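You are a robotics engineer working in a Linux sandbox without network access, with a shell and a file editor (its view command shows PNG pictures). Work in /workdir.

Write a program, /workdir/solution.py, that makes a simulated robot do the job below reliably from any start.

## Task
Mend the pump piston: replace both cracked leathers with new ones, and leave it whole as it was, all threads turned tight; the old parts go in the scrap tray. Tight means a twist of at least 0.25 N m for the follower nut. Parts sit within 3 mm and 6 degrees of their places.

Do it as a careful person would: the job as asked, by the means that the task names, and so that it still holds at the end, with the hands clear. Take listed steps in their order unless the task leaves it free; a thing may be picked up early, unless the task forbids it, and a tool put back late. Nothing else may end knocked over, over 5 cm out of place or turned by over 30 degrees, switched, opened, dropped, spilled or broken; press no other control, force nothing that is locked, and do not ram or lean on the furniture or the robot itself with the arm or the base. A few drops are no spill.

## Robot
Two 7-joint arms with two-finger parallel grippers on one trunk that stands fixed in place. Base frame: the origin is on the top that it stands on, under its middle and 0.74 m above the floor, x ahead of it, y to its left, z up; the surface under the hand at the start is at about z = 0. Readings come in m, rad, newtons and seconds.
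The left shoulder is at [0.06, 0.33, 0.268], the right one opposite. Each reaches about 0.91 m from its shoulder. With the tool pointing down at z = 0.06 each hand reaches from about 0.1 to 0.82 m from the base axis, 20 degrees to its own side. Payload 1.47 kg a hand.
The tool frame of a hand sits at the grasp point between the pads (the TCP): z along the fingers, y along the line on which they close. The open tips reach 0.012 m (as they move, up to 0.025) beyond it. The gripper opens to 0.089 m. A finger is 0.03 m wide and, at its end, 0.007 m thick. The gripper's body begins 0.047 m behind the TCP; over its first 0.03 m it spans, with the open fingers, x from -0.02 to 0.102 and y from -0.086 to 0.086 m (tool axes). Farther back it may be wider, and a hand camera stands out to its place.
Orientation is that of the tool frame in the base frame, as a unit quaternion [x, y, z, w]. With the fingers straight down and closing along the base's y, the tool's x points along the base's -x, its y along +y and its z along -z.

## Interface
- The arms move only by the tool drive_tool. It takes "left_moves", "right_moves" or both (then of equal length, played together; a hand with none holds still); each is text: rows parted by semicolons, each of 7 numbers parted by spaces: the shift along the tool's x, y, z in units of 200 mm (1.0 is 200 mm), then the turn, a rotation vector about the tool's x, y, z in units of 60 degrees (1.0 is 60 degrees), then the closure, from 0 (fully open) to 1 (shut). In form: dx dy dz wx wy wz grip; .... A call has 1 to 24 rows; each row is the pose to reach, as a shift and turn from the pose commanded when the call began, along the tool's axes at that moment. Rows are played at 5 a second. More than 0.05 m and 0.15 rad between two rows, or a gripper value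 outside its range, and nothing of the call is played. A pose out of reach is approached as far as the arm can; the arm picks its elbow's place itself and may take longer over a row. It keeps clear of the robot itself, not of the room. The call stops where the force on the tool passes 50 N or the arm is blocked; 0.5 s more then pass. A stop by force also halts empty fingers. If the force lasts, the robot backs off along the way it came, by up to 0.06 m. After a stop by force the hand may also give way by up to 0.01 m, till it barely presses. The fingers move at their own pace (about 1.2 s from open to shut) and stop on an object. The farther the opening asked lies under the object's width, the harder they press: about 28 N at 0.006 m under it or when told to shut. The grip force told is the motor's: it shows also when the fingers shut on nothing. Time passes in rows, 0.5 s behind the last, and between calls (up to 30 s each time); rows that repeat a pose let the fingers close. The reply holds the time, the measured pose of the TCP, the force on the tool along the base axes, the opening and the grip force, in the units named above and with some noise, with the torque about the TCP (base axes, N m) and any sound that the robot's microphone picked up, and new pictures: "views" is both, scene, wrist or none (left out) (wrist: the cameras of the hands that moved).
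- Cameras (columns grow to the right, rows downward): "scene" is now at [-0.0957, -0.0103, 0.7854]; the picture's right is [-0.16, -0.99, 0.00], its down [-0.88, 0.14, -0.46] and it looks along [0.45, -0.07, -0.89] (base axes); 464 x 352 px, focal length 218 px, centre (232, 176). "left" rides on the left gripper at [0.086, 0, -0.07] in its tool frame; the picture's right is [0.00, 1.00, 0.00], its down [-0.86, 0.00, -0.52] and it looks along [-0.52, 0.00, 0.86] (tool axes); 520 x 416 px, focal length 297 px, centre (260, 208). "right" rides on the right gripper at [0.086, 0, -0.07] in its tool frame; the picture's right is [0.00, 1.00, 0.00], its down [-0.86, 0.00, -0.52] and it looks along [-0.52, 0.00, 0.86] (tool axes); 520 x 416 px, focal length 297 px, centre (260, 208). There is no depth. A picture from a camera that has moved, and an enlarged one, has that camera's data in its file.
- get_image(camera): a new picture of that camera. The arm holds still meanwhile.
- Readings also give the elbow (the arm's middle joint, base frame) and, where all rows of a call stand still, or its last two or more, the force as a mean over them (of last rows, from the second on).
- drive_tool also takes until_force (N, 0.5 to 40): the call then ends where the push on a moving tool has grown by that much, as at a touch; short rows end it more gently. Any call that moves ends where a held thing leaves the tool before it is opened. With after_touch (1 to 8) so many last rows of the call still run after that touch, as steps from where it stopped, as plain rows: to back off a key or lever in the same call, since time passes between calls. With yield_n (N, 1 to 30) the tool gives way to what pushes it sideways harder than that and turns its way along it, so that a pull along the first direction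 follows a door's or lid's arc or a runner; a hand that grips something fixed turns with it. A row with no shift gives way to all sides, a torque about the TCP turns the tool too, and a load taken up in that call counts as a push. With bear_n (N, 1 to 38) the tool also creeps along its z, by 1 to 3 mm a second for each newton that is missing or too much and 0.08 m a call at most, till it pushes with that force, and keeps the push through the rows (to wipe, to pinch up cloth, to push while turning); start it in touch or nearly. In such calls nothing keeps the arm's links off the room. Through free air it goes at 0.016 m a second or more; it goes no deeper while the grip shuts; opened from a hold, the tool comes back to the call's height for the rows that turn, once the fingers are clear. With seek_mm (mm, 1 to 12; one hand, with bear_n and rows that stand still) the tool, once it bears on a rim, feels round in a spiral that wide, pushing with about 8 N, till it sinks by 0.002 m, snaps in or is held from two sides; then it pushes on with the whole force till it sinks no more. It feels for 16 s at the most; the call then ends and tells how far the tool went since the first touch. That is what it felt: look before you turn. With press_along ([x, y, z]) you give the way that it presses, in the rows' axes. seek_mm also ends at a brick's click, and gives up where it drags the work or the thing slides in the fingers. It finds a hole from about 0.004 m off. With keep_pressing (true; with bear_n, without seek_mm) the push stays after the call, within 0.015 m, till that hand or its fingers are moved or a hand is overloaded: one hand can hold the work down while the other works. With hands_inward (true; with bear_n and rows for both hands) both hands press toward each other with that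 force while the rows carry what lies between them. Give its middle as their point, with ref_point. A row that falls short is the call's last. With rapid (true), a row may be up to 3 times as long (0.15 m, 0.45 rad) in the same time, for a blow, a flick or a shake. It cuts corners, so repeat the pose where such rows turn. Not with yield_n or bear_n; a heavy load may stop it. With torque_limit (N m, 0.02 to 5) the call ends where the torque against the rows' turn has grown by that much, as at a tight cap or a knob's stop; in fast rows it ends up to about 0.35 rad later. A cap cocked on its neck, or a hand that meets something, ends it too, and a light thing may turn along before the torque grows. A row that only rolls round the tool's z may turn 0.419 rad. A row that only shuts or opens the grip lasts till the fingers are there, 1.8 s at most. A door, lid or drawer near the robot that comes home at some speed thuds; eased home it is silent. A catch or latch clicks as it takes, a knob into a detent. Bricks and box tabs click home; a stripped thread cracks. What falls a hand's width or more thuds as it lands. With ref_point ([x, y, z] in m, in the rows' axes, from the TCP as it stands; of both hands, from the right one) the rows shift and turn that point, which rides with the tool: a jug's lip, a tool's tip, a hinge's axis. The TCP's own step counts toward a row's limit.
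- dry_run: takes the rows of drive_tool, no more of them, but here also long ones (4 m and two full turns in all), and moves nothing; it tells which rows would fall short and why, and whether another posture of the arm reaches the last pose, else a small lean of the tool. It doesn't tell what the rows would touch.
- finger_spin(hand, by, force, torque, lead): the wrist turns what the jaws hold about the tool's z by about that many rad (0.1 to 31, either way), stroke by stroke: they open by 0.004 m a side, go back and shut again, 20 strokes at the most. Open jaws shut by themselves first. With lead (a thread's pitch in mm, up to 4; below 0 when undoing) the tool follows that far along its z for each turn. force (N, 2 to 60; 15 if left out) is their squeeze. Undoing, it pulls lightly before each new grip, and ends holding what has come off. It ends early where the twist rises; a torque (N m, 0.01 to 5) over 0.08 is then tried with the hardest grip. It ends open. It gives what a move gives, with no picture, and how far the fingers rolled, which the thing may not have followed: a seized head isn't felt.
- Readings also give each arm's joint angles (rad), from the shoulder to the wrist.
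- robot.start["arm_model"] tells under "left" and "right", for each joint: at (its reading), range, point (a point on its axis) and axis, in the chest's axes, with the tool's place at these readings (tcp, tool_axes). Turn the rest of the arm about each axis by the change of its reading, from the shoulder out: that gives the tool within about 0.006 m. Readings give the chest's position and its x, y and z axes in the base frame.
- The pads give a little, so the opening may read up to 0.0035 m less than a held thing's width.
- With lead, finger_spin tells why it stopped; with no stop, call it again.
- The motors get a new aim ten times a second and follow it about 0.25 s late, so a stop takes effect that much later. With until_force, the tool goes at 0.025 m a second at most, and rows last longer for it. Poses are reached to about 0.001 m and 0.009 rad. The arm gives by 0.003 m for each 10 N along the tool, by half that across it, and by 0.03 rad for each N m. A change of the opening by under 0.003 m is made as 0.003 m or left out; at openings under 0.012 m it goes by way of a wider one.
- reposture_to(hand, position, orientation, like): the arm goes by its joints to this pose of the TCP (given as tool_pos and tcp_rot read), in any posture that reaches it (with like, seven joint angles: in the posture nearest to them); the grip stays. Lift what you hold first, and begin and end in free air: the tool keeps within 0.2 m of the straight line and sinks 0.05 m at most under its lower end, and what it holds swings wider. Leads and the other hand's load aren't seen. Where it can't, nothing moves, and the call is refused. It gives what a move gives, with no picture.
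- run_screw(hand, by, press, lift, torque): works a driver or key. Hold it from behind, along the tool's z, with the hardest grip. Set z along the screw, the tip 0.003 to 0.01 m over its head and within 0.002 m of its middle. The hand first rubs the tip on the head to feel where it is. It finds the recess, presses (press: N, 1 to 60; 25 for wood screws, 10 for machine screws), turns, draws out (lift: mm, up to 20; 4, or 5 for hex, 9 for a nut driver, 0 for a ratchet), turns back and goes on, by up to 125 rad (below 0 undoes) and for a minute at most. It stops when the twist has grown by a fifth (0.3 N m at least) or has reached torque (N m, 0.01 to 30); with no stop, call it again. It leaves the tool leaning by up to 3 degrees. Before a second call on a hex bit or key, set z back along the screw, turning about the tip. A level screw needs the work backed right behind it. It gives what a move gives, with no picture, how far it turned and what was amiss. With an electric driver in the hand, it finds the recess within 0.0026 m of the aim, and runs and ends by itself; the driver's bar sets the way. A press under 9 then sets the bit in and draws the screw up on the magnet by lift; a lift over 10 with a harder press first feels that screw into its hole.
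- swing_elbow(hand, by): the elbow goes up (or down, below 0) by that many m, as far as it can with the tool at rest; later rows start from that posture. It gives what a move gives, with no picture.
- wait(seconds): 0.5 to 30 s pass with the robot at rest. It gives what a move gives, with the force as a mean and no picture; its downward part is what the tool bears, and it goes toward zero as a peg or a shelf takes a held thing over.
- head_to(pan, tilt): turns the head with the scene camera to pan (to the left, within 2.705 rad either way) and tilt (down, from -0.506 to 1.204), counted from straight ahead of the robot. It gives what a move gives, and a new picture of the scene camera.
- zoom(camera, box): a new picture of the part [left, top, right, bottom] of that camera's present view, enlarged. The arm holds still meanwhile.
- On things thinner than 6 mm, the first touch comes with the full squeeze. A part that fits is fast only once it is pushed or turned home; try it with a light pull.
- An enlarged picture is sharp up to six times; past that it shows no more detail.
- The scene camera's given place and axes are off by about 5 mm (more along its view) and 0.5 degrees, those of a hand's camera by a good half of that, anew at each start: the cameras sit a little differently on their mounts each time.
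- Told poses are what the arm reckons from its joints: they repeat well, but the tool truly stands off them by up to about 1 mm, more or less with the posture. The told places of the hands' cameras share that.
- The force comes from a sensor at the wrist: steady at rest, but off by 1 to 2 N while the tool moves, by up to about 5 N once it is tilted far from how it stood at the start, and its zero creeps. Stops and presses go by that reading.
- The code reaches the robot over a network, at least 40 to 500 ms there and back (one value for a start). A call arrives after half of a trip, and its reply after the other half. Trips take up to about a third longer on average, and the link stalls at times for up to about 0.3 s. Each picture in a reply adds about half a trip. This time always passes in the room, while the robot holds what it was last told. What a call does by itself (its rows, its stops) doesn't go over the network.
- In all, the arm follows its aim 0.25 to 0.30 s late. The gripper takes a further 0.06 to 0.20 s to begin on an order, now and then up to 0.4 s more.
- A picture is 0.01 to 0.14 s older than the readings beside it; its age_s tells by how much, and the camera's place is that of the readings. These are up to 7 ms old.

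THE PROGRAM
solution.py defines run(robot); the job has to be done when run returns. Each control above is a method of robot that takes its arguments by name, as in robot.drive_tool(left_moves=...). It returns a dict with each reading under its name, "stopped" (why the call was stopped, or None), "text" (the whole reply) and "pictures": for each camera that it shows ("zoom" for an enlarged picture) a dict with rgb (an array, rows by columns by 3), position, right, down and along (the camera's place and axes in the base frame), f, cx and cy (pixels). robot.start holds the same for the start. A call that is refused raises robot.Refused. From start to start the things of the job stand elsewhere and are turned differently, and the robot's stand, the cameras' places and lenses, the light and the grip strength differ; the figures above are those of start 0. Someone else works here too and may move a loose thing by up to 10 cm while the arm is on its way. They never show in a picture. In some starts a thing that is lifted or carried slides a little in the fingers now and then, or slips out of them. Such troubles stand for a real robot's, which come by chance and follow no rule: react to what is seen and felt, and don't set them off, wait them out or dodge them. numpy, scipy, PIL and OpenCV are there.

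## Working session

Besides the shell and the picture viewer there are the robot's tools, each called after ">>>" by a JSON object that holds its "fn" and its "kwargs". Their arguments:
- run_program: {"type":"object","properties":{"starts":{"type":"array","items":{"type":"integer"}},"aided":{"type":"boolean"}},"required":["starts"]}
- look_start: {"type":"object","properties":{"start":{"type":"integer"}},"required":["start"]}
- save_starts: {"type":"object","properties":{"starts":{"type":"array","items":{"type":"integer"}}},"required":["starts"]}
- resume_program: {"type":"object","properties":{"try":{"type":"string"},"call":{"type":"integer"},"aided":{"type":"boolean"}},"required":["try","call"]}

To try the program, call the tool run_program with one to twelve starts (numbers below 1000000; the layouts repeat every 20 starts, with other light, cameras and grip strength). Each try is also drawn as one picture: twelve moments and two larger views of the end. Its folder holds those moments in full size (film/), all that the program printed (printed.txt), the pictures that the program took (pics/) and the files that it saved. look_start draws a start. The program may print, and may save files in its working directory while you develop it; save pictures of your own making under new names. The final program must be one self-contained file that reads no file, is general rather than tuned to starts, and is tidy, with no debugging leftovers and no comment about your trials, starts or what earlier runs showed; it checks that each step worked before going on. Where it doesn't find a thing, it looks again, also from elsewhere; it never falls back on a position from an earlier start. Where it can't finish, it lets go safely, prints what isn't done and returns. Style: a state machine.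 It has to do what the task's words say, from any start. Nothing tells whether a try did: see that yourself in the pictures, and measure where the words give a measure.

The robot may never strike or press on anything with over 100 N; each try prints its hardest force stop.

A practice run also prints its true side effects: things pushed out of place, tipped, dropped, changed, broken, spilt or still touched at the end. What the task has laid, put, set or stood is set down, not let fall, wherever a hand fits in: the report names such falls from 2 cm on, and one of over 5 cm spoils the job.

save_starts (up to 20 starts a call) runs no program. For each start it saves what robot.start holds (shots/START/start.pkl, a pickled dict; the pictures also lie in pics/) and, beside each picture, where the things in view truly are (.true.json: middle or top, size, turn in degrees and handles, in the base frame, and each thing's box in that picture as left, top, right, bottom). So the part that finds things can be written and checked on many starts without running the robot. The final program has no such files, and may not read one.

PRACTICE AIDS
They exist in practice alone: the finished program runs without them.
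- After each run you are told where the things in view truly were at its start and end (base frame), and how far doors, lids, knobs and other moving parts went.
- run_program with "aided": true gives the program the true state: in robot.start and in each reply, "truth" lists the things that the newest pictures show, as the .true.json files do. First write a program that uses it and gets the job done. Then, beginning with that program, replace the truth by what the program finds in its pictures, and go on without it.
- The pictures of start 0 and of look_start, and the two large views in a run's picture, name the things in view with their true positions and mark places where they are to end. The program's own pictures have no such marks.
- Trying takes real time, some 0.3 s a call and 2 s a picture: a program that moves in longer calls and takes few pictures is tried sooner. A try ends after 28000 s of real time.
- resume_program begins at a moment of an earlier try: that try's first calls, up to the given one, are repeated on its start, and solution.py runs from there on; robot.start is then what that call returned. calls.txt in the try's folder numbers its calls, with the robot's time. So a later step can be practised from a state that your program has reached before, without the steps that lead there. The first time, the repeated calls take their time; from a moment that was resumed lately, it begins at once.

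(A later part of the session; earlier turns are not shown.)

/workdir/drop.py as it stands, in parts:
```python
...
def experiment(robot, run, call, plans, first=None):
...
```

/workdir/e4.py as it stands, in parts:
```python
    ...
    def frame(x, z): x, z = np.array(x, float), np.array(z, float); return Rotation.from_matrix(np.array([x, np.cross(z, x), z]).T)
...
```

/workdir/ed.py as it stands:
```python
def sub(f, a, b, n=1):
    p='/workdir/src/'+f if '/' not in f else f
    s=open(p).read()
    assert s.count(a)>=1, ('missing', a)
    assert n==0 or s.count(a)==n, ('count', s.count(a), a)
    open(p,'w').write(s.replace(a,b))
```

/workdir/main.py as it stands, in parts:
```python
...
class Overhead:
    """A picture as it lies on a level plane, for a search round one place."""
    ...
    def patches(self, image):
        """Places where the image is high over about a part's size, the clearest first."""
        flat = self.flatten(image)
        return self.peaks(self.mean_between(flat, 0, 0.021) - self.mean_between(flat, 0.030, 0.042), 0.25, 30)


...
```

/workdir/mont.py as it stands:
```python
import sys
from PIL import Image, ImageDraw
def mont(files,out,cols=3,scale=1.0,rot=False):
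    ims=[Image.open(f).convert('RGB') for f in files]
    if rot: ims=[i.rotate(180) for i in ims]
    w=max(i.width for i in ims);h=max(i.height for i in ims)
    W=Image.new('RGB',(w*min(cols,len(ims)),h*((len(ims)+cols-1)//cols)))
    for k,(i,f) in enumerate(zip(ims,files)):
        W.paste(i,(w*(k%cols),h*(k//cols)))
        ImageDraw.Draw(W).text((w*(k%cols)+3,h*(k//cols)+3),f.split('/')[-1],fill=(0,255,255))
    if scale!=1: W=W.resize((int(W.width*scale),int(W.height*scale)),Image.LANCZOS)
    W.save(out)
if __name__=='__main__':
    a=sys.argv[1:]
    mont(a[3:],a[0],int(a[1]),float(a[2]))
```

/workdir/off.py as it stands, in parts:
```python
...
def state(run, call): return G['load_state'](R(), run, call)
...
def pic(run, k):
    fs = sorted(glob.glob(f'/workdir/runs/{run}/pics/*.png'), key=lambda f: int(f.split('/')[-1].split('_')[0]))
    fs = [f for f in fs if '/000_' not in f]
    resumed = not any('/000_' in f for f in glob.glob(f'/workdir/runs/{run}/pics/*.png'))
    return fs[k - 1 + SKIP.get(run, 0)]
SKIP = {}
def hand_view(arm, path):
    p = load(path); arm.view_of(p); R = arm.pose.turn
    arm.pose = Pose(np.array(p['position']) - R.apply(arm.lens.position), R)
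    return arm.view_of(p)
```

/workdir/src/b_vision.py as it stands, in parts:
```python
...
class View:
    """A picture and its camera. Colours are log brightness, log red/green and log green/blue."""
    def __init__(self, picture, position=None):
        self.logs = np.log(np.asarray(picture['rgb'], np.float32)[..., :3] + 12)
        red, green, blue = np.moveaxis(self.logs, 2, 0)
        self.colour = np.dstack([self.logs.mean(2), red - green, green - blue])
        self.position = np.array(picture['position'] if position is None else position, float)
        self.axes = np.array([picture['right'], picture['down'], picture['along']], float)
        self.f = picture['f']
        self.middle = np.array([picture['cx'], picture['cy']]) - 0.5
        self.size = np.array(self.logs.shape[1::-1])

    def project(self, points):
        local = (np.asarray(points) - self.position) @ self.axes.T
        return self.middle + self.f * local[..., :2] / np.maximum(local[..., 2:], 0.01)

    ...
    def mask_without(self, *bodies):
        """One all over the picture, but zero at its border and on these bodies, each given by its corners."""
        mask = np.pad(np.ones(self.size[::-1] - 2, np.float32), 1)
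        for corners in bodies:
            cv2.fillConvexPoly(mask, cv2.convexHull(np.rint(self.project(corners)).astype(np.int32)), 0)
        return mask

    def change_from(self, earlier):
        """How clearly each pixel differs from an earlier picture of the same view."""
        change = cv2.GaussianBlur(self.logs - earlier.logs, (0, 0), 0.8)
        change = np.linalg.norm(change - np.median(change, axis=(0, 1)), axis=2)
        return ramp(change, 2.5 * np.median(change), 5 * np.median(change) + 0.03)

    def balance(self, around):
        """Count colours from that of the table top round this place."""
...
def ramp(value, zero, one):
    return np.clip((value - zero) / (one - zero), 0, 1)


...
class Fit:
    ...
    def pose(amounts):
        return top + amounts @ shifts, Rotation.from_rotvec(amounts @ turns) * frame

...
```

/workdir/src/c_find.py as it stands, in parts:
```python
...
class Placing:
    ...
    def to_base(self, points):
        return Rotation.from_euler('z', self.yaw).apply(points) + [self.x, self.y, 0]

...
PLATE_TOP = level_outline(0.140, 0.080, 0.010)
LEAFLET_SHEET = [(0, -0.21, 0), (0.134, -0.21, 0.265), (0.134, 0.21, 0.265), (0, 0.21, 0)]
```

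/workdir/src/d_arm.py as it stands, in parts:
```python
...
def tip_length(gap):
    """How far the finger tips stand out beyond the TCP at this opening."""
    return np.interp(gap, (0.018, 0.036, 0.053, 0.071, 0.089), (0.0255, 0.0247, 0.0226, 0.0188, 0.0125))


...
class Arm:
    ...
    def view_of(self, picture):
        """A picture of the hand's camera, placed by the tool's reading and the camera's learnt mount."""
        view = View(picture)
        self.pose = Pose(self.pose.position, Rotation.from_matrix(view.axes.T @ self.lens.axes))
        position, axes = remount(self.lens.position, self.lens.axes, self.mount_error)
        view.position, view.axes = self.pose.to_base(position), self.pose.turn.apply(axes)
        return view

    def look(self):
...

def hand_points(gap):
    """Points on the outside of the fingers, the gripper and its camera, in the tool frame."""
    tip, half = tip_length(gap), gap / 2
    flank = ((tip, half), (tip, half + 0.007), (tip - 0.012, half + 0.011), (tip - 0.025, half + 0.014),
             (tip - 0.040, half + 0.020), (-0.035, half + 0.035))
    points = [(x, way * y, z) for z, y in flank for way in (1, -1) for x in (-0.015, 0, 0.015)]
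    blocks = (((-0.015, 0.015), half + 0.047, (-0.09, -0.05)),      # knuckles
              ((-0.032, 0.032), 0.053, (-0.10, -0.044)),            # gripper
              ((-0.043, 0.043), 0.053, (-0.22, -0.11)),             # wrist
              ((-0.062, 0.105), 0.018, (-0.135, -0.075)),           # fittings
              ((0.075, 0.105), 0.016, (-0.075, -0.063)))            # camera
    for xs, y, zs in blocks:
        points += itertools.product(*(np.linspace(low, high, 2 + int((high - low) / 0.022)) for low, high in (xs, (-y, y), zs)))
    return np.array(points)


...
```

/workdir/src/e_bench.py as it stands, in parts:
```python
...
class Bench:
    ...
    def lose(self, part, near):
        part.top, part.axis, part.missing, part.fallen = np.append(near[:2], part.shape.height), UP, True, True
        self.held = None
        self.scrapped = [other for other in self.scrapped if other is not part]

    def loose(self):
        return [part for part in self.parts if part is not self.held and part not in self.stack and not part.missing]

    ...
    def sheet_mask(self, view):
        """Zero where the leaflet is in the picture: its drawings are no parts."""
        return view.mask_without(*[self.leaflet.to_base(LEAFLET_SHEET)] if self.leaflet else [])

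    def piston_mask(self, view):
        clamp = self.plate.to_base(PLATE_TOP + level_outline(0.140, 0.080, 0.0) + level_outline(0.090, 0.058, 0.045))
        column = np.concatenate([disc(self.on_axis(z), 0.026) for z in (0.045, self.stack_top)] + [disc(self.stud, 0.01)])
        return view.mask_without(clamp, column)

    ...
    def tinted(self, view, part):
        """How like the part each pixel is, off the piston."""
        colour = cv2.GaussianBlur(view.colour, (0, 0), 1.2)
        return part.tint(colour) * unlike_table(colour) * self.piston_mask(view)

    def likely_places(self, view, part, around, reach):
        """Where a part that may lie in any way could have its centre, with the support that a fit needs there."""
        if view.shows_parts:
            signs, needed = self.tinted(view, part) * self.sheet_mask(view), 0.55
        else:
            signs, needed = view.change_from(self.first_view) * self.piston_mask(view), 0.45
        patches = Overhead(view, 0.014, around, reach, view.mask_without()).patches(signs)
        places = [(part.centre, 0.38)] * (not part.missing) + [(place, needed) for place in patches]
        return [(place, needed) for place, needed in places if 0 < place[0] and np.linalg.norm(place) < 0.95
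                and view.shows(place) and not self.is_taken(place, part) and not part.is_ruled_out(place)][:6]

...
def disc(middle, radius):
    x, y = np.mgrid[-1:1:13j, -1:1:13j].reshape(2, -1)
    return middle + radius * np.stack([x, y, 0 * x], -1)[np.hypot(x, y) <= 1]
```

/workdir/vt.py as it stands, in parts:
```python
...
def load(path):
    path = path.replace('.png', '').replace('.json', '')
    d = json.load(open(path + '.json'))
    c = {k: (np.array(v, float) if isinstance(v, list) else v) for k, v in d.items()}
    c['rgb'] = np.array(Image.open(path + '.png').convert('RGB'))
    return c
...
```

```bash
cd /workdir && cat off.py build.py dev.py drop.py x1.py; ls; ls runs
```

```text
"""offline helpers: exec the program + dev in one namespace, load states and pictures"""
import os, sys, glob, numpy as np
os.makedirs('/tmp/off', exist_ok=True)
sys.path.insert(0, '/workdir')
from vt import load
G = {'__name__': 'solution'}
import types
mod = types.ModuleType('solution'); sys.modules['solution'] = mod; G = mod.__dict__
cwd = os.getcwd(); os.chdir('/tmp/off')
exec(compile(open('/workdir/main.py').read() + '\n' + open('/workdir/dev.py').read(), 'solution', 'exec'), G)
os.chdir(cwd)
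G['log'] = lambda *a: print(*a)
class R: start = None; Refused = Exception
def state(run, call): return G['load_state'](R(), run, call)
globals().update({k: v for k, v in G.items() if not k.startswith('__')})
def pic(run, k):
    fs = sorted(glob.glob(f'/workdir/runs/{run}/pics/*.png'), key=lambda f: int(f.split('/')[-1].split('_')[0]))
    fs = [f for f in fs if '/000_' not in f]
    resumed = not any('/000_' in f for f in glob.glob(f'/workdir/runs/{run}/pics/*.png'))
    return fs[k - 1 + SKIP.get(run, 0)]
SKIP = {}
def hand_view(arm, path):
    p = load(path); arm.view_of(p); R = arm.pose.turn
    arm.pose = Pose(np.array(p['position']) - R.apply(arm.lens.position), R)
    return arm.view_of(p)
import sys, glob
parts=sorted(glob.glob('src/[a-y]_*.py'))
txt=''.join(open(p).read() for p in parts)
open('main.py','w').write(txt)
extra=''.join('\n\n'+open(p).read() for p in sys.argv[1:])
open('solution.py','w').write(txt+extra)
# ---- development log (not part of the final program)
import functools, traceback, time
np.set_printoptions(precision=4, suppress=True, linewidth=220)
LOG = open('log.txt', 'w')
CLOCK = [0.0, 0, 0]
def log(*a):
    print('%6.1f #%d p%d' % tuple(CLOCK), *a, file=LOG, flush=True)
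class Spy:
    def __init__(s, robot): s._r = robot; s.start = robot.start; s.Refused = robot.Refused
    def __getattr__(s, name):
        fn = getattr(s._r, name)
        def call(**kw):
            r = fn(**kw); CLOCK[1] += 1; CLOCK[2] += len(r.get('pictures') or {})
            CLOCK[0] = r.get('clock', CLOCK[0])
            if name == 'dry_run':
                if 'every row' not in r['text']: log('    dry:', r['text'][:150])
            elif r.get('stopped') or name == 'finger_spin' or 'sound' in r['text']:
                keys = ('clock', 'left_', 'right_', 'chest', 'head', 'right joints', 'left joints')
                log('   ', name, ' | '.join(l for l in r['text'].split('\n') if not l.startswith(keys)).replace('the force on the tool changed by as much as was asked', 'TOUCH').split('; the commanded pose')[0][:260])
            return r
        return call
import pickle
class Saver(pickle.Pickler):
    def persistent_id(s, o):
        if isinstance(o, Spy): return 'robot'
        n = getattr(o, '__name__', None) if callable(o) else None
        if n and globals().get(n) is o and getattr(o, '__module__', None) == Pose.__module__: return n
class Loader(pickle.Unpickler):
    def persistent_load(s, n): return s.robot if n == 'robot' else globals()[n]
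def save_state(job):
    for a in job.arms: a.lens.logs = a.lens.colour = None
    with open('state_%d.pkl' % CLOCK[1], 'wb') as f: Saver(f).dump((job, list(CLOCK)))
def load_state(robot, run, call):
    with open('/workdir/runs/%s/state_%d.pkl' % (run, call), 'rb') as f:
        l = Loader(f); l.robot = Spy(robot); job, clock = l.load()
    CLOCK[0], CLOCK[1] = clock[:2]
    if not hasattr(job.bench, 'first_view'):
        import json, glob
        from PIL import Image
        f = sorted(glob.glob('/workdir/runs/026_start%s/pics/*_scene.json' % run.split('start')[1]))[1]
        job.bench.first_view = View(dict(json.load(open(f)), rgb=np.array(Image.open(f[:-4] + 'png').convert('RGB'))))
    for p in job.bench.parts:
        p.__dict__.setdefault('doubted', [])
        p.shape = next(s for s in (LEATHER, UPTURNED, SPACER, NUT) if s.outer == p.shape.outer)
    return job
def wrap_method(cls, name, after=None, before=False):
    fn = getattr(cls, name)
    @functools.wraps(fn)
    def w(self, *a, **k):
        if before: save_state(self)
        if before: log('STATE', name, self.bench.held.name if self.bench.held else (self.wanted().name if self.wanted() else ''), *[np.round(a.joints, 1) for a in self.arms if not a.parked])
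        try: r = fn(self, *a, **k)
        except Trouble as t:
            if before: log('  TROUBLE', t, [l.name for l in traceback.extract_tb(t.__traceback__) if l.name != 'w'])
            raise
        if after: log('  ', name, after(self, r, *a))
        return r
    setattr(cls, name, w)
def pl(p): return None if p is None else '(%.3f %.3f %.0f s%.2f)' % (p.x, p.y, np.degrees(p.yaw), p.score)
AFTER = dict(
    survey=lambda s, r: f'leaf {pl(s.bench.leaflet)} tray {pl(s.bench.tray)} plate {pl(s.bench.plate)} new {[p.top for p in s.bench.new]} {s.arm.side} {s.home_yaw}',
    calibrate=lambda s, r: f'{s.arm.mount_error * 1000} stud {s.bench.stud}')
for n in ('survey calibrate unscrew pull_off lay_aside scrap fetch thread_on tighten inspect recover regroup search turn_over').split():
    if hasattr(Job, n): wrap_method(Job, n, AFTER.get(n), True)
wrap_method(Job, 'measure_held', lambda s, r: f'{s.held_top * 1000} tilt {np.degrees(s.held_axis[0]):.1f} base {s.holder.pose.to_base(s.held_top)} gap {s.holder.gap} F {s.holder.force}')
wrap_method(Job, 'plan', lambda s, r, *a: r and f'{a[0].side} yaw {np.degrees(r[0]):.0f} lean {r[1]} via {[np.round(p.position, 3).tolist() for p in r[2]]}')
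wrap_method(Job, 'sight_on_piston', lambda s, r, *a: f'{r} {a[0].top}')
wrap_method(Bench, 'find_level', lambda s, r, *a: f'{a[1].name} {r} {a[1].top}')
wrap_method(Bench, 'find_tumbled', lambda s, r, *a: f'{r} at {a[2]} ' + (f'{a[1].centre} axis {np.round(a[1].axis, 2)} {"UPTURNED" * (a[1].shape is UPTURNED)}' if r else ''))
wrap_method(Bench, 'is_in_tray', lambda s, r, *a: f'{r} {green(a[0].sample(a[0].colour, disc(a[1].top, 0.022))).mean():.2f}')
wrap_method(Bench, 'find_tray', lambda s, r, *a: f'{r} {pl(s.tray)}')
wrap_method(Arm, 'reposture', lambda s, r, *a: f'{s.side} {np.round(s.joints, 1)}')
_fit = fit_ring
def fit_ring(view, shape, top, axis, freedoms):
    f = _fit(view, shape, top, axis, freedoms)
    if 2 < len(freedoms) < 5 or freedoms[0][2] > 0.004: log('      fit s%.2f' % f.support, 'd', np.round((f.top - top) * 1000, 2), 'col', np.round(np.median(f.colour, 0), 2))
    return f
_tumbled = fit_tumbled
def fit_tumbled(view, shapes, centre, tinted):
    t = time.time(); f = _tumbled(view, shapes, centre, tinted)
    log('      tumbled s%.2f' % f.support, f.top, np.round(f.axis, 2), 'up' * (f.shape is UPTURNED), 'col', np.round(np.median(f.colour, 0), 2), '%.1fs' % (time.time() - t))
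    return f
def run(robot):
    t = time.time()
    try: Job(Spy(robot)).run()
    except Exception: log(traceback.format_exc()); raise
    log('END real %.0f s' % (time.time() - t))
# ---- experiment: parts are let fall on purpose
def dropper(plans):
    """plans: {(state, part name): [(ref, dx, dy, z, lean), ...]}"""
    def hook(name):
        orig = getattr(Job, name)
        def state(job):
            part = job.bench.held
            todo = plans.get((name, part.name))
            if not todo: return orig(job)
            ref, dx, dy, z, lean = todo.pop(0)
            arm = job.holder
            place = getattr(job.bench, ref).to_base([dx, dy, z])
            log('DROP', part.name, ref, dx, dy, z, lean, place)
            route = next(filter(None, (job.route(arm, job.carrying(place, job.home_yaw + d, lean)) for d in (0, 0.8, -0.8, 1.6, -1.6))), None)
            if route is None:
                log('DROP out of reach'); return
            job.follow(arm, route)
            arm.open_to(0.075); arm.shut()
            raise Trouble('dropped on purpose %d %s' % (len(todo), part.name))
        state.__name__ = name
        setattr(Job, name, state)
    for name in {n for n, _ in plans}: hook(name)
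def experiment(robot, run, call, plans, first=None):
    job = load_state(robot, run, call)
    dropper(plans)
    def once():
        del job.survey
        return getattr(job, first)() if first else None
    job.survey = once
    global MOST_REPEATS
    MOST_REPEATS = 2
    try: job.run()
    except Exception: log(traceback.format_exc()); raise
    log('END')
def run(robot):
    experiment(robot, '026_start17', 194, {
      ('thread_on', 'spacer'): [('plate', 0.0, 0.17, 0.035, 1.2), ('plate', 0, 0.045, 0.21, 0), ('plate', 0.0, 0.013, 0.21, 0), ('plate', 0.003, 0, 0.21, 0)]})
an.py
build.py
dev.py
dl.sh
drop.py
dv.py
e1.py
e2.py
e3.py
e4.py
ed.py
explore_old.py
lg.sh
lib.py
main.py
mk.py
mont.py
off.py
pics
pk.py
pv.py
runs
shots
solution.py
src
src_v1
src_v2
start0
t1.py
t10.py
t11.py
t12.py
t13.py
t2.py
t3.py
t4.py
t5.py
t6.py
t7.py
t8.py
t9.py
tab.py
vt.py
x1.py
002_start1
003_start2
004_start2
005_start2
006_start2
007_start2
008_start2
009_start2
010_start2
011_start2
012_start2
014_start0
014_start17
014_start18
014_start6
015_start0
015_start1
015_start10
015_start11
015_start2
015_start3
015_start4
015_start5
015_start6
015_start7
015_start8
015_start9
016_start1
016_start8
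017_start1
017_start8
018_start0
018_start12
018_start14
018_start16
018_start17
018_start18
018_start3
018_start6
019_start17
020_start17
021_start17
021_start26
021_start34
021_start37
022_start17
023_start36
023_start38
023_start57
023_start77
024_start41
024_start42
024_start43
024_start44
024_start45
024_start49
024_start56
024_start97
025_start41
026_start16
026_start17
026_start18
026_start6
027_start18
028_start17
029_start17
030_start17
```

```bash
cd /workdir && cp -r src src_v3 && cat t13.py ed.py pv.py dl.sh lg.sh an.py; ls runs/030_start17/pics | grep scene | head -40
```

```text
from t12 import *
redo('030_start17',1,state('030_start17',255),2,34,(4,6,17,23,31,34))
def sub(f, a, b, n=1):
    p='/workdir/src/'+f if '/' not in f else f
    s=open(p).read()
    assert s.count(a)>=1, ('missing', a)
    assert n==0 or s.count(a)==n, ('count', s.count(a), a)
    open(p,'w').write(s.replace(a,b))
"""pv.py cols scale RUN skip p# ... -> pics/m.png"""
import sys, glob
from mont import mont
cols, scale, run, skip = int(sys.argv[1]), float(sys.argv[2]), sys.argv[3], int(sys.argv[4])
fs = sorted(glob.glob(f'/workdir/runs/{run}/pics/*.png'), key=lambda f: int(f.split('/')[-1].split('_')[0]))
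fs = [f for f in fs if '/000_' not in f]
mont([fs[int(k) - 1 + skip] for k in sys.argv[5:]], 'pics/m.png', cols, scale)
#!/bin/bash
# log of a drop experiment
grep -E "STATE|TROUBLE|DROP|END|GAVE|Error|File|tumbled s|find_tumbled|measure_held|sight_on|plan |stopped|is_in" runs/$1/log.txt | sed -E 's/ via \[\[.*//; s/(STATE [a-z_ ]+)\[.*/\1/; s/ gap 0.*//; s/ col .*//; s/  +/ /g; s/^ *[0-9.]+ //' | uniq | cut -c1-150
#!/bin/bash
# brief log of a run: lg.sh 021_start17 [pattern]
grep -E "${2:-STATE|TROUBLE|END|Error|Traceback|left the tool|sound|reposture|plan}" runs/$1/log.txt | cut -c1-${3:-170}
import sys,glob,re
for d in sorted(sum((glob.glob('runs/'+a+'*') for a in sys.argv[1:]),[])):
    try: L=open(d+'/log.txt').read().split('\n')
    except OSError: continue
    st=''; out=[]; ys=[]; fits=[]; last=None; spins=0
    for l in L:
        t=l[7:]
        if 'STATE' in l: st=' '.join(l.split('STATE ')[1].split('[')[0].split()); 
        m=re.search(r'fit s([\d.]+)',l)
        if m: last=float(m.group(1))
        m=re.search(r'measure_held \[ *(\S+) +(\S+) +(\S+) *\] tilt (\S+)',l)
        if m:
            x,y,z,tl=map(float,m.groups()); ys.append(y)
            exp={'nut':10.8,'spacer':3.0}.get(st.split()[-1],9.0)
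            if st.split()[0] in('pull_off','unscrew'): exp=z
            if abs(x)>2 or abs(y)>0.7 or abs(z-exp)>2 or abs(tl)>2: out.append(f'{l.split()[1]} {l.split()[2]} {st}: held {x:.1f} {y:.1f} {z:.1f} t{tl}')
        if ('measure_held' in l or 'sight_on' in l or 'find_level' in l and 'True' in l) and last is not None and last<0.56 and st!='survey': out.append(f'{l.split()[1]} {l.split()[2]} {st}: weak {last} {l.split()[3]}')
        if 'measure_held' in l or 'sight_on' in l or 'find_level' in l: last=None
        if 'finger_spin' in l: spins+=1
        if 'drive_tool' in l and not st.startswith(('scrap','lay_aside')) or 'sound' in l or 'TROUBLE' in l or 'left the tool' in l: out.append(f'{st}: '+' '.join(t.split())[:150])
    print(d[5:],'spins',spins,'y %.2f..%.2f'%(min(ys),max(ys)) if ys else '', L[-2].split('END')[-1] if 'END' in L[-2] else 'NO END')
    for o in out: print('    ',o)
312_scene.json
312_scene.png
328_scene.json
328_scene.png
344_scene.json
344_scene.png
384_scene.json
384_scene.png
400_scene.json
400_scene.png
416_scene.json
416_scene.png
```

```bash
cd /workdir && cat t12.py vt.py | head -80; cat > t14.py <<'E'
from off import *
import cv2
from PIL import Image
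job=state('030_start17',255); b=job.bench
tiles=[]
for f,true in (('runs/030_start17/pics/312_scene.png',(0.38,0.119)),('runs/029_start17/pics/486_scene.png',(0.245,0.069))):
    v=View(load(f)).balance(b.stud)
    ch=cv2.GaussianBlur(v.logs-b.first_view.logs,(0,0),0.8)
    ch-=np.median(ch,axis=(0,1))
    n=np.linalg.norm(ch,axis=2)
    px=np.rint(v.project(np.array([*true,0.02]))).astype(int)
    print(px, np.median(n), np.round(n[px[1]-7:px[1]+8,px[0]-7:px[0]+8]*100).astype(int))
    tiles.append(np.hstack([load(f)['rgb'][...,:3], np.clip(128+ch*300,0,255).astype(np.uint8)]))
Image.fromarray(np.vstack(tiles)).resize((1392,1056)).save('pics/m.png')
E
python3 t14.py
```

```text
"""re-run every find_tumbled of a logged run offline"""
from off import *
import re, sys, dv
def redo(run, skip, job, lo=0, hi=999, show=()):
    SKIP[run]=skip; L=open(f'runs/{run}/log.txt').read().split('\n'); b=job.bench; ims=[]; name=None; table=None
    for l in L:
        m=re.search(r'DROP ([a-z ]+?) (plate|tray)',l) or re.search(r'STATE (?:fetch|search) ([a-z ]+?) \[',l)
        if m: name=m.group(1)
        m=re.search(r'p(\d+) +find_tumbled (\w+) at \[(.*?)\]',l)
        if not m: continue
        k=int(m.group(1)); place=np.array(m.group(3).split(),float)
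        if not lo<=k<=hi or place[2]>0.1 or place[0]<0 or np.linalg.norm(place)>0.95: continue
        part=next(p for p in b.parts if p.name==name); p=load(pic(run,k)); head=p['position'][2]>0.7
        j=k
        while 'zoom' in pic(run,j): j-=1
        table=View(load(pic(run,j))).balance(place).table
        v=View(p) if head else hand_view(job.arm,pic(run,k)); v.colour-=table
        tinted=part.tint(v.colour)*unlike_table(v.colour)*b.piston_mask(v)
        f=G['_tumbled'](v,part.shapes,place,tinted)
        print(k,name[:7],m.group(2),'head' if head else 'hand','%.2f'%f.support,f.top.round(3),f.axis.round(2),'UP'*(f.shape is UPTURNED))
        if k in show: ims+=[dv.draw(p,v,f.shape,f),np.dstack([tinted*255]*3).astype(np.uint8)]
    if ims: dv.sheet(ims,4,scale=0.6)
if __name__=='__main__':
    redo('029_start17',1,state('026_start17',167),0,118,(55,70,10,82))
import json, numpy as np, cv2
from PIL import Image
def load(path):
    path = path.replace('.png', '').replace('.json', '')
    d = json.load(open(path + '.json'))
    c = {k: (np.array(v, float) if isinstance(v, list) else v) for k, v in d.items()}
    c['rgb'] = np.array(Image.open(path + '.png').convert('RGB'))
    return c
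def proj(c, P):
    d = np.asarray(P) - c['position']
    z = d @ c['along']
    return np.stack([c['cx'] + c['f'] * (d @ c['right']) / z, c['cy'] + c['f'] * (d @ c['down']) / z], -1)
def rect(c, P, half, res):
    g = np.arange(-half, half + res / 2, res)
    X, Y = np.meshgrid(g, g, indexing='ij')
    uv = proj(c, np.stack([P[0] + X, P[1] + Y, np.full_like(X, P[2])], -1)).astype(np.float32) - 0.5
    return cv2.remap(c['rgb'], uv[..., 0], uv[..., 1], cv2.INTER_CUBIC)
[205 159] 0.02532129 [[ 20  26  28  29  34  50  71  67  39  18  17  26  29  27  24]
 [ 26  32  34  37  44  72 107 107  67  35  28  29  21  15  11]
 [ 26  37  39  43  51  77 105 106  78  58  52  51  39  29  25]
 [ 21  42  47  49  55  63  60  55  47  42  42  58  73  72  66]
 [ 18  44  56  59  58  39   5  24  26  25  19  15  56  68  62]
 [ 10  28  40  44  41  17  33  52  48  42  31   5  46  55  47]
 [  8  22  30  33  33  20  10  17  10   6   2  23  51  53  45]
 [ 16  26  28  29  32  29  18  22  30  30  30  39  52  52  47]
 [ 18  25  25  26  31  35  36  46  53  54  50  51  52  47  43]
 [ 14  20  22  25  30  37  43  50  54  58  55  51  48  41  36]
 [ 11  18  24  27  29  32  35  37  38  44  44  40  37  33  29]
 [  9  18  26  29  29  29  30  31  33  39  39  35  32  30  29]
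 [  8  17  24  28  28  28  28  29  33  40  40  35  32  31  30]
 [  6  11  17  24  27  28  29  29  33  39  39  36  32  30  28]
 [  3   5  10  18  25  29  29  26  27  31  31  29  25  25  25]]
[215 186] 0.024466777 [[  8  13  19  21  23  34  53  62  62  61  71  88 102  97  76]
 [  8   7  13  18  27  53  85  89  74  57  56  68  82  84  70]
 [ 42  30  17   7  27  76 106  95  70  50  45  48  53  57  57]
 [ 76  62  47  34  18  83 112  94  66  48  45  45  40  41  49]
 [108  88  66  50  18  54  88  83  61  46  44  45  41  42  54]
 [123  98  78  62  42  22  34  63  58  45  42  42  42  50  63]
 [ 56  50  58  57  49  46  17  62  74  58  48  43  45  57  69]
 [ 13  13  23  25  27  38  20  67 102  91  72  58  54  66  71]
 [  6   8  13  20  16  31  52  27 101 113  91  78  75  81  76]
 [  5   9  18  28  21  40  82  31  73 111  94  83  90  96  81]
 [ 15   9  14  21  16  50  84  53  58 110 102  91  94  99  82]
 [  8   7  10  16  30  59  86  74  35 104 110  91  77  75  64]
 [ 35  22  15  22  42  66  97  95  25  54  59  43  29  24  21]
 [ 58  49  33  36  58  75  94  89  42  14  11   3   1   3   3]
 [ 58  62  46  57  91 107 105  80  41  12   5   7   4   3   3]]
```

View /workdir/pics/m.png

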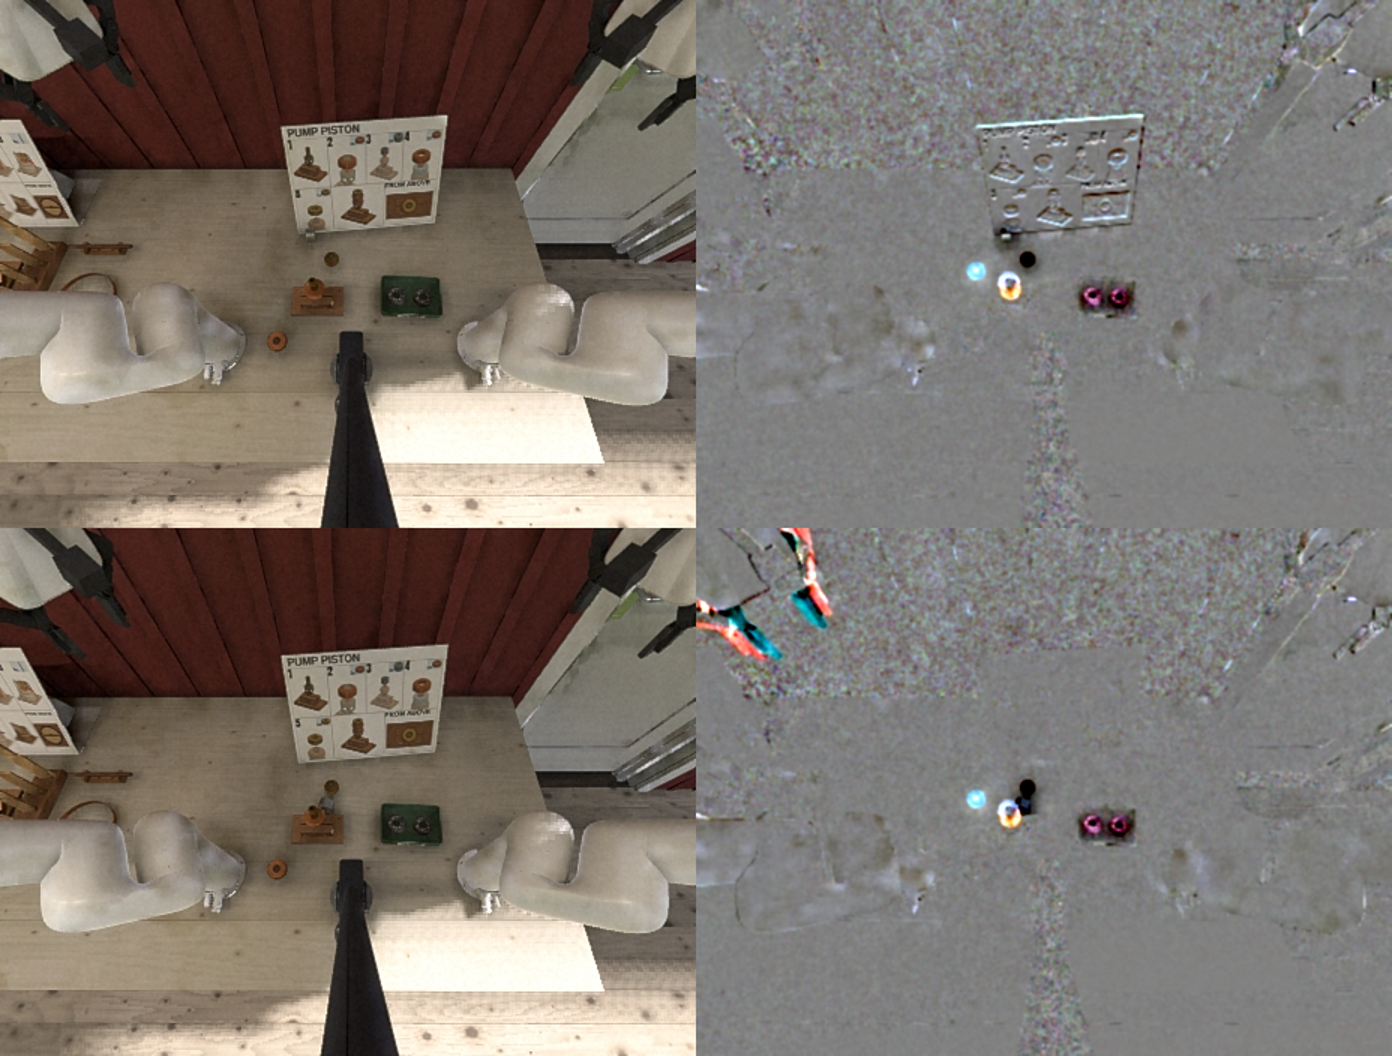

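```bash
cd /workdir && python3 - <<'E'
from ed import sub
sub('b_vision.py','''        """How clearly each pixel differs from an earlier picture of the same view."""
        change = cv2.GaussianBlur(self.logs - earlier.logs, (0, 0), 0.8)
        change = np.linalg.norm(change - np.median(change, axis=(0, 1)), axis=2)
        return ramp(change, 2.5 * np.median(change), 5 * np.median(change) + 0.03)
''','''        """How clearly each pixel differs from an earlier picture of the same view, by the table top's brightness."""
        gain = np.median(self.logs - earlier.logs, axis=(0, 1))
        change = np.linalg.norm(np.exp(self.logs) - np.exp(earlier.logs + gain), axis=2) / np.exp(self.table[0])
        return ramp(cv2.GaussianBlur(change, (0, 0), 0.8), 0.2, 0.5)
''')
sub('e_bench.py','''            signs, needed = view.change_from(self.first_view) * self.piston_mask(view), 0.45
''','''            others = view.mask_without(*(disc(other.centre, 0.028) for other in self.loose() if other is not part))
            signs, needed = view.change_from(self.first_view) * self.piston_mask(view) * others, 0.45
''')
E
python3 build.py dev.py; cat > t14.py <<'E'
from off import *
import cv2
from PIL import Image
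tiles=[]
for f,true,st in (('runs/030_start17/pics/312_scene.png',(0.38,0.119),('030_start17',255)),('runs/029_start17/pics/486_scene.png',(0.245,0.069),('030_start17',255))):
    job=state(*st); b=job.bench
    v=View(load(f)).balance(b.stud)
    part=b.spacer; b.lose(part,b.stud)
    print(true,[np.round(p[0][:2],3) for p in b.likely_places(v,part,v.aim,0.9)])
    others = v.mask_without(*(disc(other.centre, 0.028) for other in b.loose() if other is not part))
    ch=v.change_from(b.first_view)*b.piston_mask(v)*others
    tiles.append(np.dstack([ch*255]*3).astype(np.uint8))
Image.fromarray(np.hstack(tiles)).save('pics/m.png')
E
python3 t14.py
```

```text
(0.38, 0.119) [array([0.275, 0.19 ]), array([0.864, 0.209]), array([ 0.596, -0.142]), array([0.872, 0.128]), array([0.407, 0.128]), array([ 0.893, -0.035])]
(0.245, 0.069) [array([0.275, 0.19 ]), array([0.252, 0.052]), array([0.26 , 0.113]), array([0.26 , 0.077])]
```

View /workdir/pics/m.png

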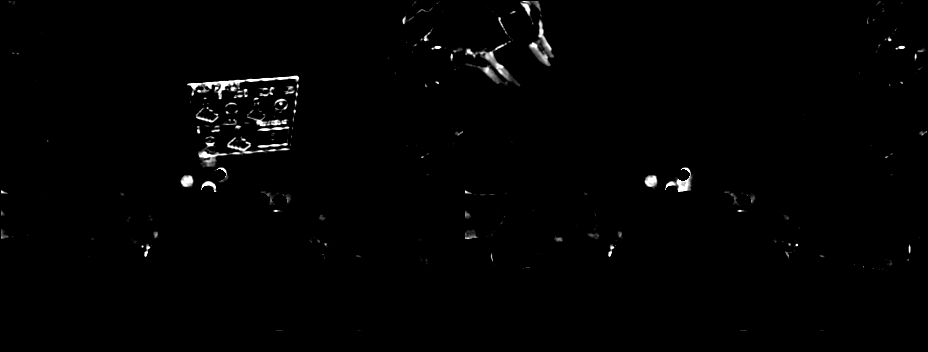

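```bash
cd /workdir && python3 - <<'E'
from ed import sub
sub('e_bench.py','''            signs, needed = self.tinted(view, part) * self.sheet_mask(view), 0.55
''','''            signs, needed = self.tinted(view, part), 0.55
''')
sub('e_bench.py','''        patches = Overhead(view, 0.014, around, reach, view.mask_without()).patches(signs)
''','''        patches = Overhead(view, 0.014, around, reach, self.sheet_mask(view)).patches(signs)
''')
E
python3 build.py dev.py; python3 t14.py
cat > x1.py <<'E'
def run(robot):
    experiment(robot, '026_start17', 59, {
      ('lay_aside', 'follower nut'): [('plate', 0.0, -0.16, 0.10, 1.2), ('plate', 0.0, 0.02, 0.21, 0)],
      ('scrap', 'upper cracked leather'): [('plate', 0.0, -0.17, 0.2, 0.3), ('tray', 0.0, 0.0, 0.2, 0.0)],
      ('scrap', 'lower cracked leather'): [('tray', 0.0, 0.055, 0.2, 0.0)]})
E
python3 build.py dev.py drop.py x1.py; grep -E "STATE|survey" runs/026_start17/log.txt | cut -c1-250 | head -8
```

```text
(0.38, 0.119) [array([0.275, 0.19 ]), array([0.869, 0.212]), array([0.876, 0.13 ]), array([0.884, 0.044]), array([ 0.894, -0.034]), array([ 0.905, -0.112])]
(0.245, 0.069) [array([0.275, 0.19 ]), array([0.252, 0.052]), array([0.26 , 0.113]), array([0.26 , 0.077])]
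   0.0 #0 p0 STATE survey  [ 0.8  0.1  0.1  1.6 -0.   1.5 -2.3] [-1.  -0.6  0.5  2.   0.2  1.6  2.6]
  23.9 #11 p2    survey leaf (0.425 -0.060 5 s0.61) tray (0.196 -0.168 87 s0.83) plate (0.188 0.082 -90 s1.00) new [array([0.2803, 0.1933, 0.016 ]), array([0.0812, 0.1808, 0.016 ])] right -1.6
  23.9 #11 p2 STATE calibrate  [ 0.1 -0.6 -0.   1.6  0.   2.2 -1.5]
  46.7 #26 p7 STATE unscrew  [-0.2 -0.5  1.4  2.2  0.5  1.1 -0.6]
 134.8 #40 p8 STATE recover  [ 0.8 -0.   0.5  2.3  0.   0.9 -2.7]
 139.7 #42 p8 STATE search  [ 0.8 -0.1  0.5  2.2  0.1  1.1 -2.7]
 145.8 #46 p9 STATE unscrew  [ 0.7 -0.1  0.6  2.2  0.1  1.  -0.3]
 224.6 #59 p10 STATE lay_aside follower nut [ 0.7 -0.1  0.5  2.2  0.1  1.1 -2.8]
```

```bash
cd /workdir && cat > x1.py <<'E'
def run(robot):
    experiment(robot, '026_start17', 59, {
      ('lay_aside', 'follower nut'): [('plate', 0.12, 0.12, 0.05, 1.3), ('plate', 0.0, 0.02, 0.21, 0)],
      ('scrap', 'upper cracked leather'): [('plate', 0.14, 0.08, 0.2, 0.3), ('tray', 0.0, 0.0, 0.2, 0.0)],
      ('scrap', 'lower cracked leather'): [('tray', 0.0, 0.055, 0.2, 0.0)]})
E
python3 build.py dev.py drop.py x1.py
```

```text
(no output)
```

>>> {"fn": "resume_program", "kwargs": {"try": "026_start17", "call": 59}}

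```text
start 17: the program ran to its end; ended at 400 s after 97 calls; force stops 0; side effects: piston worn1 was dropped, not set down; picture: runs/031_start17/film.png
truly, at the start (base frame, m): new leather middle [0.072, 0.189, 0.008], turned 151.0 degrees; new leather middle [0.27, 0.202, 0.008], turned 142.0 degrees; follower nut middle [0.18, 0.09, 0.143], turned -90.0 degrees; cracked leather middle [0.18, 0.09, 0.096], turned -90.0 degrees; cracked leather middle [0.18, 0.09, 0.127], turned -90.0 degrees; scrap tray top [0.19, -0.16, 0.004], turned -93.0 degrees; leaflet middle [0.506, -0.041, 0.133], turned -85.0 degrees
truly, at the end (base frame, m): spacer ring middle [0.18, 0.09, 0.118], turned -90.0 degrees; new leather middle [0.072, 0.189, 0.008], turned 151.0 degrees; new leather middle [0.27, 0.202, 0.008], turned 142.0 degrees; follower nut middle [0.306, 0.002, 0.008], turned 30.0 degrees; cracked leather middle [0.18, 0.09, 0.096], turned -90.0 degrees; cracked leather middle [0.195, -0.168, 0.012], turned -41.0 degrees; scrap tray top [0.19, -0.16, 0.004], turned -93.0 degrees
lay_aside: dropped on purpose 1 follower nut
scrap: dropped on purpose 1 upper cracked leather
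fetch: no hand reaches the upper cracked leather
scrap: dropped on purpose 0 upper cracked leather
fetch: no hand reaches the upper cracked leather
Not done: the lower cracked leather is not in the scrap tray; the upper cracked leather is not in the scrap tray; the lower new leather is not on the piston; the upper new leather is not on the piston; the follower nut is not on the piston; the nut is not turned tight.
```

```bash
cd /workdir && ./dl.sh 031_start17
```

```text
#59 p0 DROP follower nut plate 0.12 0.12 0.05 1.3 [ 0.3003 -0.03 0.05 ]
#65 p0 STATE recover follower nut 
#69 p0 STATE search 
#75 p2 tumbled s1.31 [0.3056 0.0008 0.0261] [0.05 0.04 1. ] 
#75 p2 find_tumbled True at [0.3051 0.0007 0.014 ] [0.3053 0.0004 0.0093] axis [0.05 0.04 1. ] 
#75 p2 STATE pull_off 
#88 p3 measure_held [ 0.2429 -0.0515 8.7492] tilt -0.0 base [0.1803 0.0897 0.2115]
#88 p3 DROP upper cracked leather plate 0.14 0.08 0.2 0.3 [ 0.2603 -0.05 0.2 ]
#93 p3 STATE recover upper cracked leather 
#95 p3 STATE search upper cracked leather 
#101 p5 tumbled s0.65 [ 0.4901 -0.3404 -0.0063] [-0.91 -0.36 -0.19] up
#101 p5 find_tumbled True at [ 0.5098 -0.3278 0.014 ] [ 0.4821 -0.3154 0.0265] axis [0.91 0.36 0.19] 
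#101 p5 STATE fetch upper cracked leather 
#101 p5 plan None
#106 p5 plan None
#106 p5 TROUBLE no hand reaches the upper cracked leather ['fetch']
#106 p5 STATE regroup upper cracked leather 
#106 p5 STATE recover upper cracked leather 
#109 p5 STATE search upper cracked leather 
#119 p7 tumbled s0.97 [ 0.2539 -0.0294 0.0111] [0. 0. 1.] 
#119 p7 find_tumbled True at [ 0.2662 -0.041 0.014 ] [ 0.2564 -0.032 0.0081] axis [0. 0. 1.] 
#119 p7 STATE fetch upper cracked leather 
#120 p7 plan right yaw -135 lean 0.0
#124 p9 tumbled s0.81 [ 0.2559 -0.0303 0.0215] [0.01 0.02 1. ] 
#124 p9 find_tumbled True at [ 0.2564 -0.032 0.0081] [ 0.2546 -0.0316 0.0086] axis [0.01 0.02 1. ] 
#128 p11 tumbled s0.90 [ 0.2552 -0.0303 0.0153] [0.01 0.01 1. ] 
#128 p11 find_tumbled True at [ 0.2546 -0.0316 0.0086] [ 0.2555 -0.0299 0.0083] axis [0.01 0.01 1. ] 
#133 p12 measure_held [0.1856 0.0773 9.63 ] tilt 0.5 base [ 0.2553 -0.0305 0.056 ]
#133 p12 DROP upper cracked leather tray 0.0 0.0 0.2 0.0 [ 0.196 -0.168 0.2 ]
#139 p12 STATE recover upper cracked leather 
#142 p12 STATE search upper cracked leather 
#148 p14 tumbled s0.64 [ 0.433 -0.2522 0.015 ] [0.81 0.52 0.28] up
#148 p14 find_tumbled True at [ 0.4072 -0.2532 0.014 ] [ 0.4207 -0.2532 0.024 ] axis [-0.81 -0.52 -0.28] 
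#148 p14 STATE fetch upper cracked leather 
#148 p14 plan None
#153 p14 plan None
#153 p14 TROUBLE no hand reaches the upper cracked leather ['fetch']
#156 p14 END
```

```bash
cd /workdir && python3 pv.py 3 0.8 031_start17 1 4 5 7 13 14 12
```

```text
(no output)
```

View /workdir/pics/m.png

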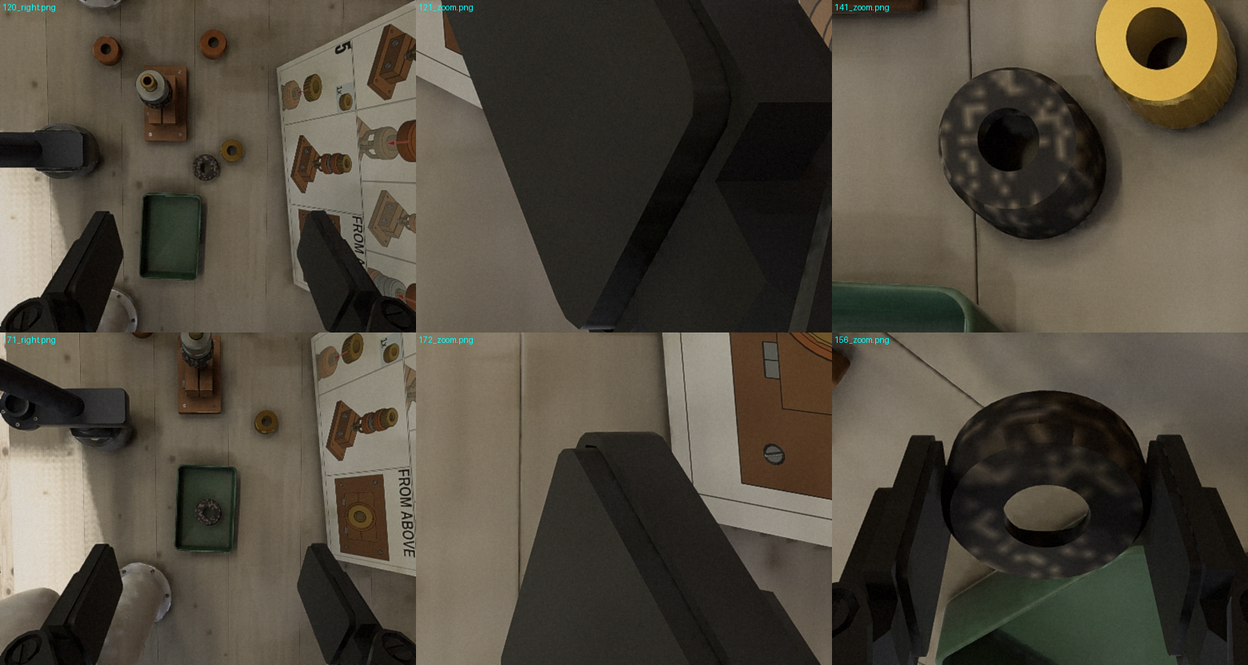

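```bash
cd /workdir && python3 - <<'E'
from ed import sub
sub('b_vision.py','''        self.size = np.array(self.logs.shape[1::-1])
''','''        self.size = np.array(self.logs.shape[1::-1])
        self.fingers = []       # the corners of each finger, in a hand's picture
''')
sub('d_arm.py','''        view.position, view.axes = self.pose.to_base(position), self.pose.turn.apply(axes)
''','''        view.position, view.axes = self.pose.to_base(position), self.pose.turn.apply(axes)
        view.fingers = [self.pose.to_base(finger_points(self.gap) * [1, way, 1]) for way in (1, -1)]
''')
sub('d_arm.py','''def hand_points(gap):
    """Points on the outside of the fingers, the gripper and its camera, in the tool frame."""
    tip, half = tip_length(gap), gap / 2
    flank = ((tip, half), (tip, half + 0.007), (tip - 0.012, half + 0.011), (tip - 0.025, half + 0.014),
             (tip - 0.040, half + 0.020), (-0.035, half + 0.035))
    points = [(x, way * y, z) for z, y in flank for way in (1, -1) for x in (-0.015, 0, 0.015)]
    blocks = (((-0.015, 0.015), half + 0.047, (-0.09, -0.05)),      # knuckles
''','''def finger_points(gap):
    """Points on the outside of the finger on the tool's +y side, in the tool frame."""
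    tip = tip_length(gap)
    outline = ((-0.035, 0.0), (tip, 0.0), (tip, 0.007), (tip - 0.012, 0.011), (tip - 0.025, 0.014),
               (tip - 0.040, 0.020), (-0.035, 0.035))
    return np.array([(x, gap / 2 + y, z) for z, y in outline for x in (-0.015, 0, 0.015)])


def hand_points(gap):
    """Points on the outside of the fingers, the gripper and its camera, in the tool frame."""
    points = [*finger_points(gap), *finger_points(gap) * [1, -1, 1]]
    blocks = (((-0.015, 0.015), gap / 2 + 0.047, (-0.09, -0.05)),   # knuckles
''')
sub('e_bench.py','''    def piston_mask(self, view):
        clamp''','''    def table_mask(self, view):
        """Zero where the piston in its clamp, the robot's trunk or its fingers are in the picture."""
        clamp''')
sub('e_bench.py','return view.mask_without(clamp, column)','return view.mask_without(clamp, column, TRUNK, *view.fingers)')
sub('e_bench.py','piston_mask','table_mask',0)
sub('e_bench.py','"""How like the part each pixel is, off the piston."""','"""How like the part each pixel on the table is."""')
sub('c_find.py','''LEAFLET_SHEET =''','''TRUNK = list(itertools.product((-0.15, 0.05), (-0.045, 0.045), (0.0, 0.3)))
LEAFLET_SHEET =''')
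E
python3 build.py dev.py; cat > t15.py <<'E'
from off import *
import cv2
from PIL import Image
run='031_start17'; SKIP[run]=1
job=state(run,95); b=job.bench; tiles=[]
for k in (4,13,6):
    job.arm.gap=0.0889
    v=hand_view(job.arm,pic(run,k)); v.balance(v.aim)
    part=b.old[1]
    print(k,[np.round(p[0][:2],3) for p in b.likely_places(v,part,v.aim,0.45)])
    rgb=load(pic(run,k))['rgb']
    m=b.table_mask(v)
    im=(rgb*1.5+ (1-m)[...,None]*np.array([60,0,0])).clip(0,255)
    tiles.append(np.vstack([im,np.dstack([b.tinted(v,part)*255]*3)]).astype(np.uint8))
Image.fromarray(np.hstack(tiles)).save('pics/m.png')
E
python3 t15.py
```

```text
4 [array([ 0.262, -0.034]), array([ 0.146, -0.231])]
13 [array([ 0.204, -0.175]), array([ 0.069, -0.009])]
6 [array([ 0.265, -0.041]), array([ 0.583, -0.595]), array([ 0.583, -0.568]), array([ 0.15 , -0.211]), array([ 0.156, -0.107]), array([ 0.256, -0.134])]
```

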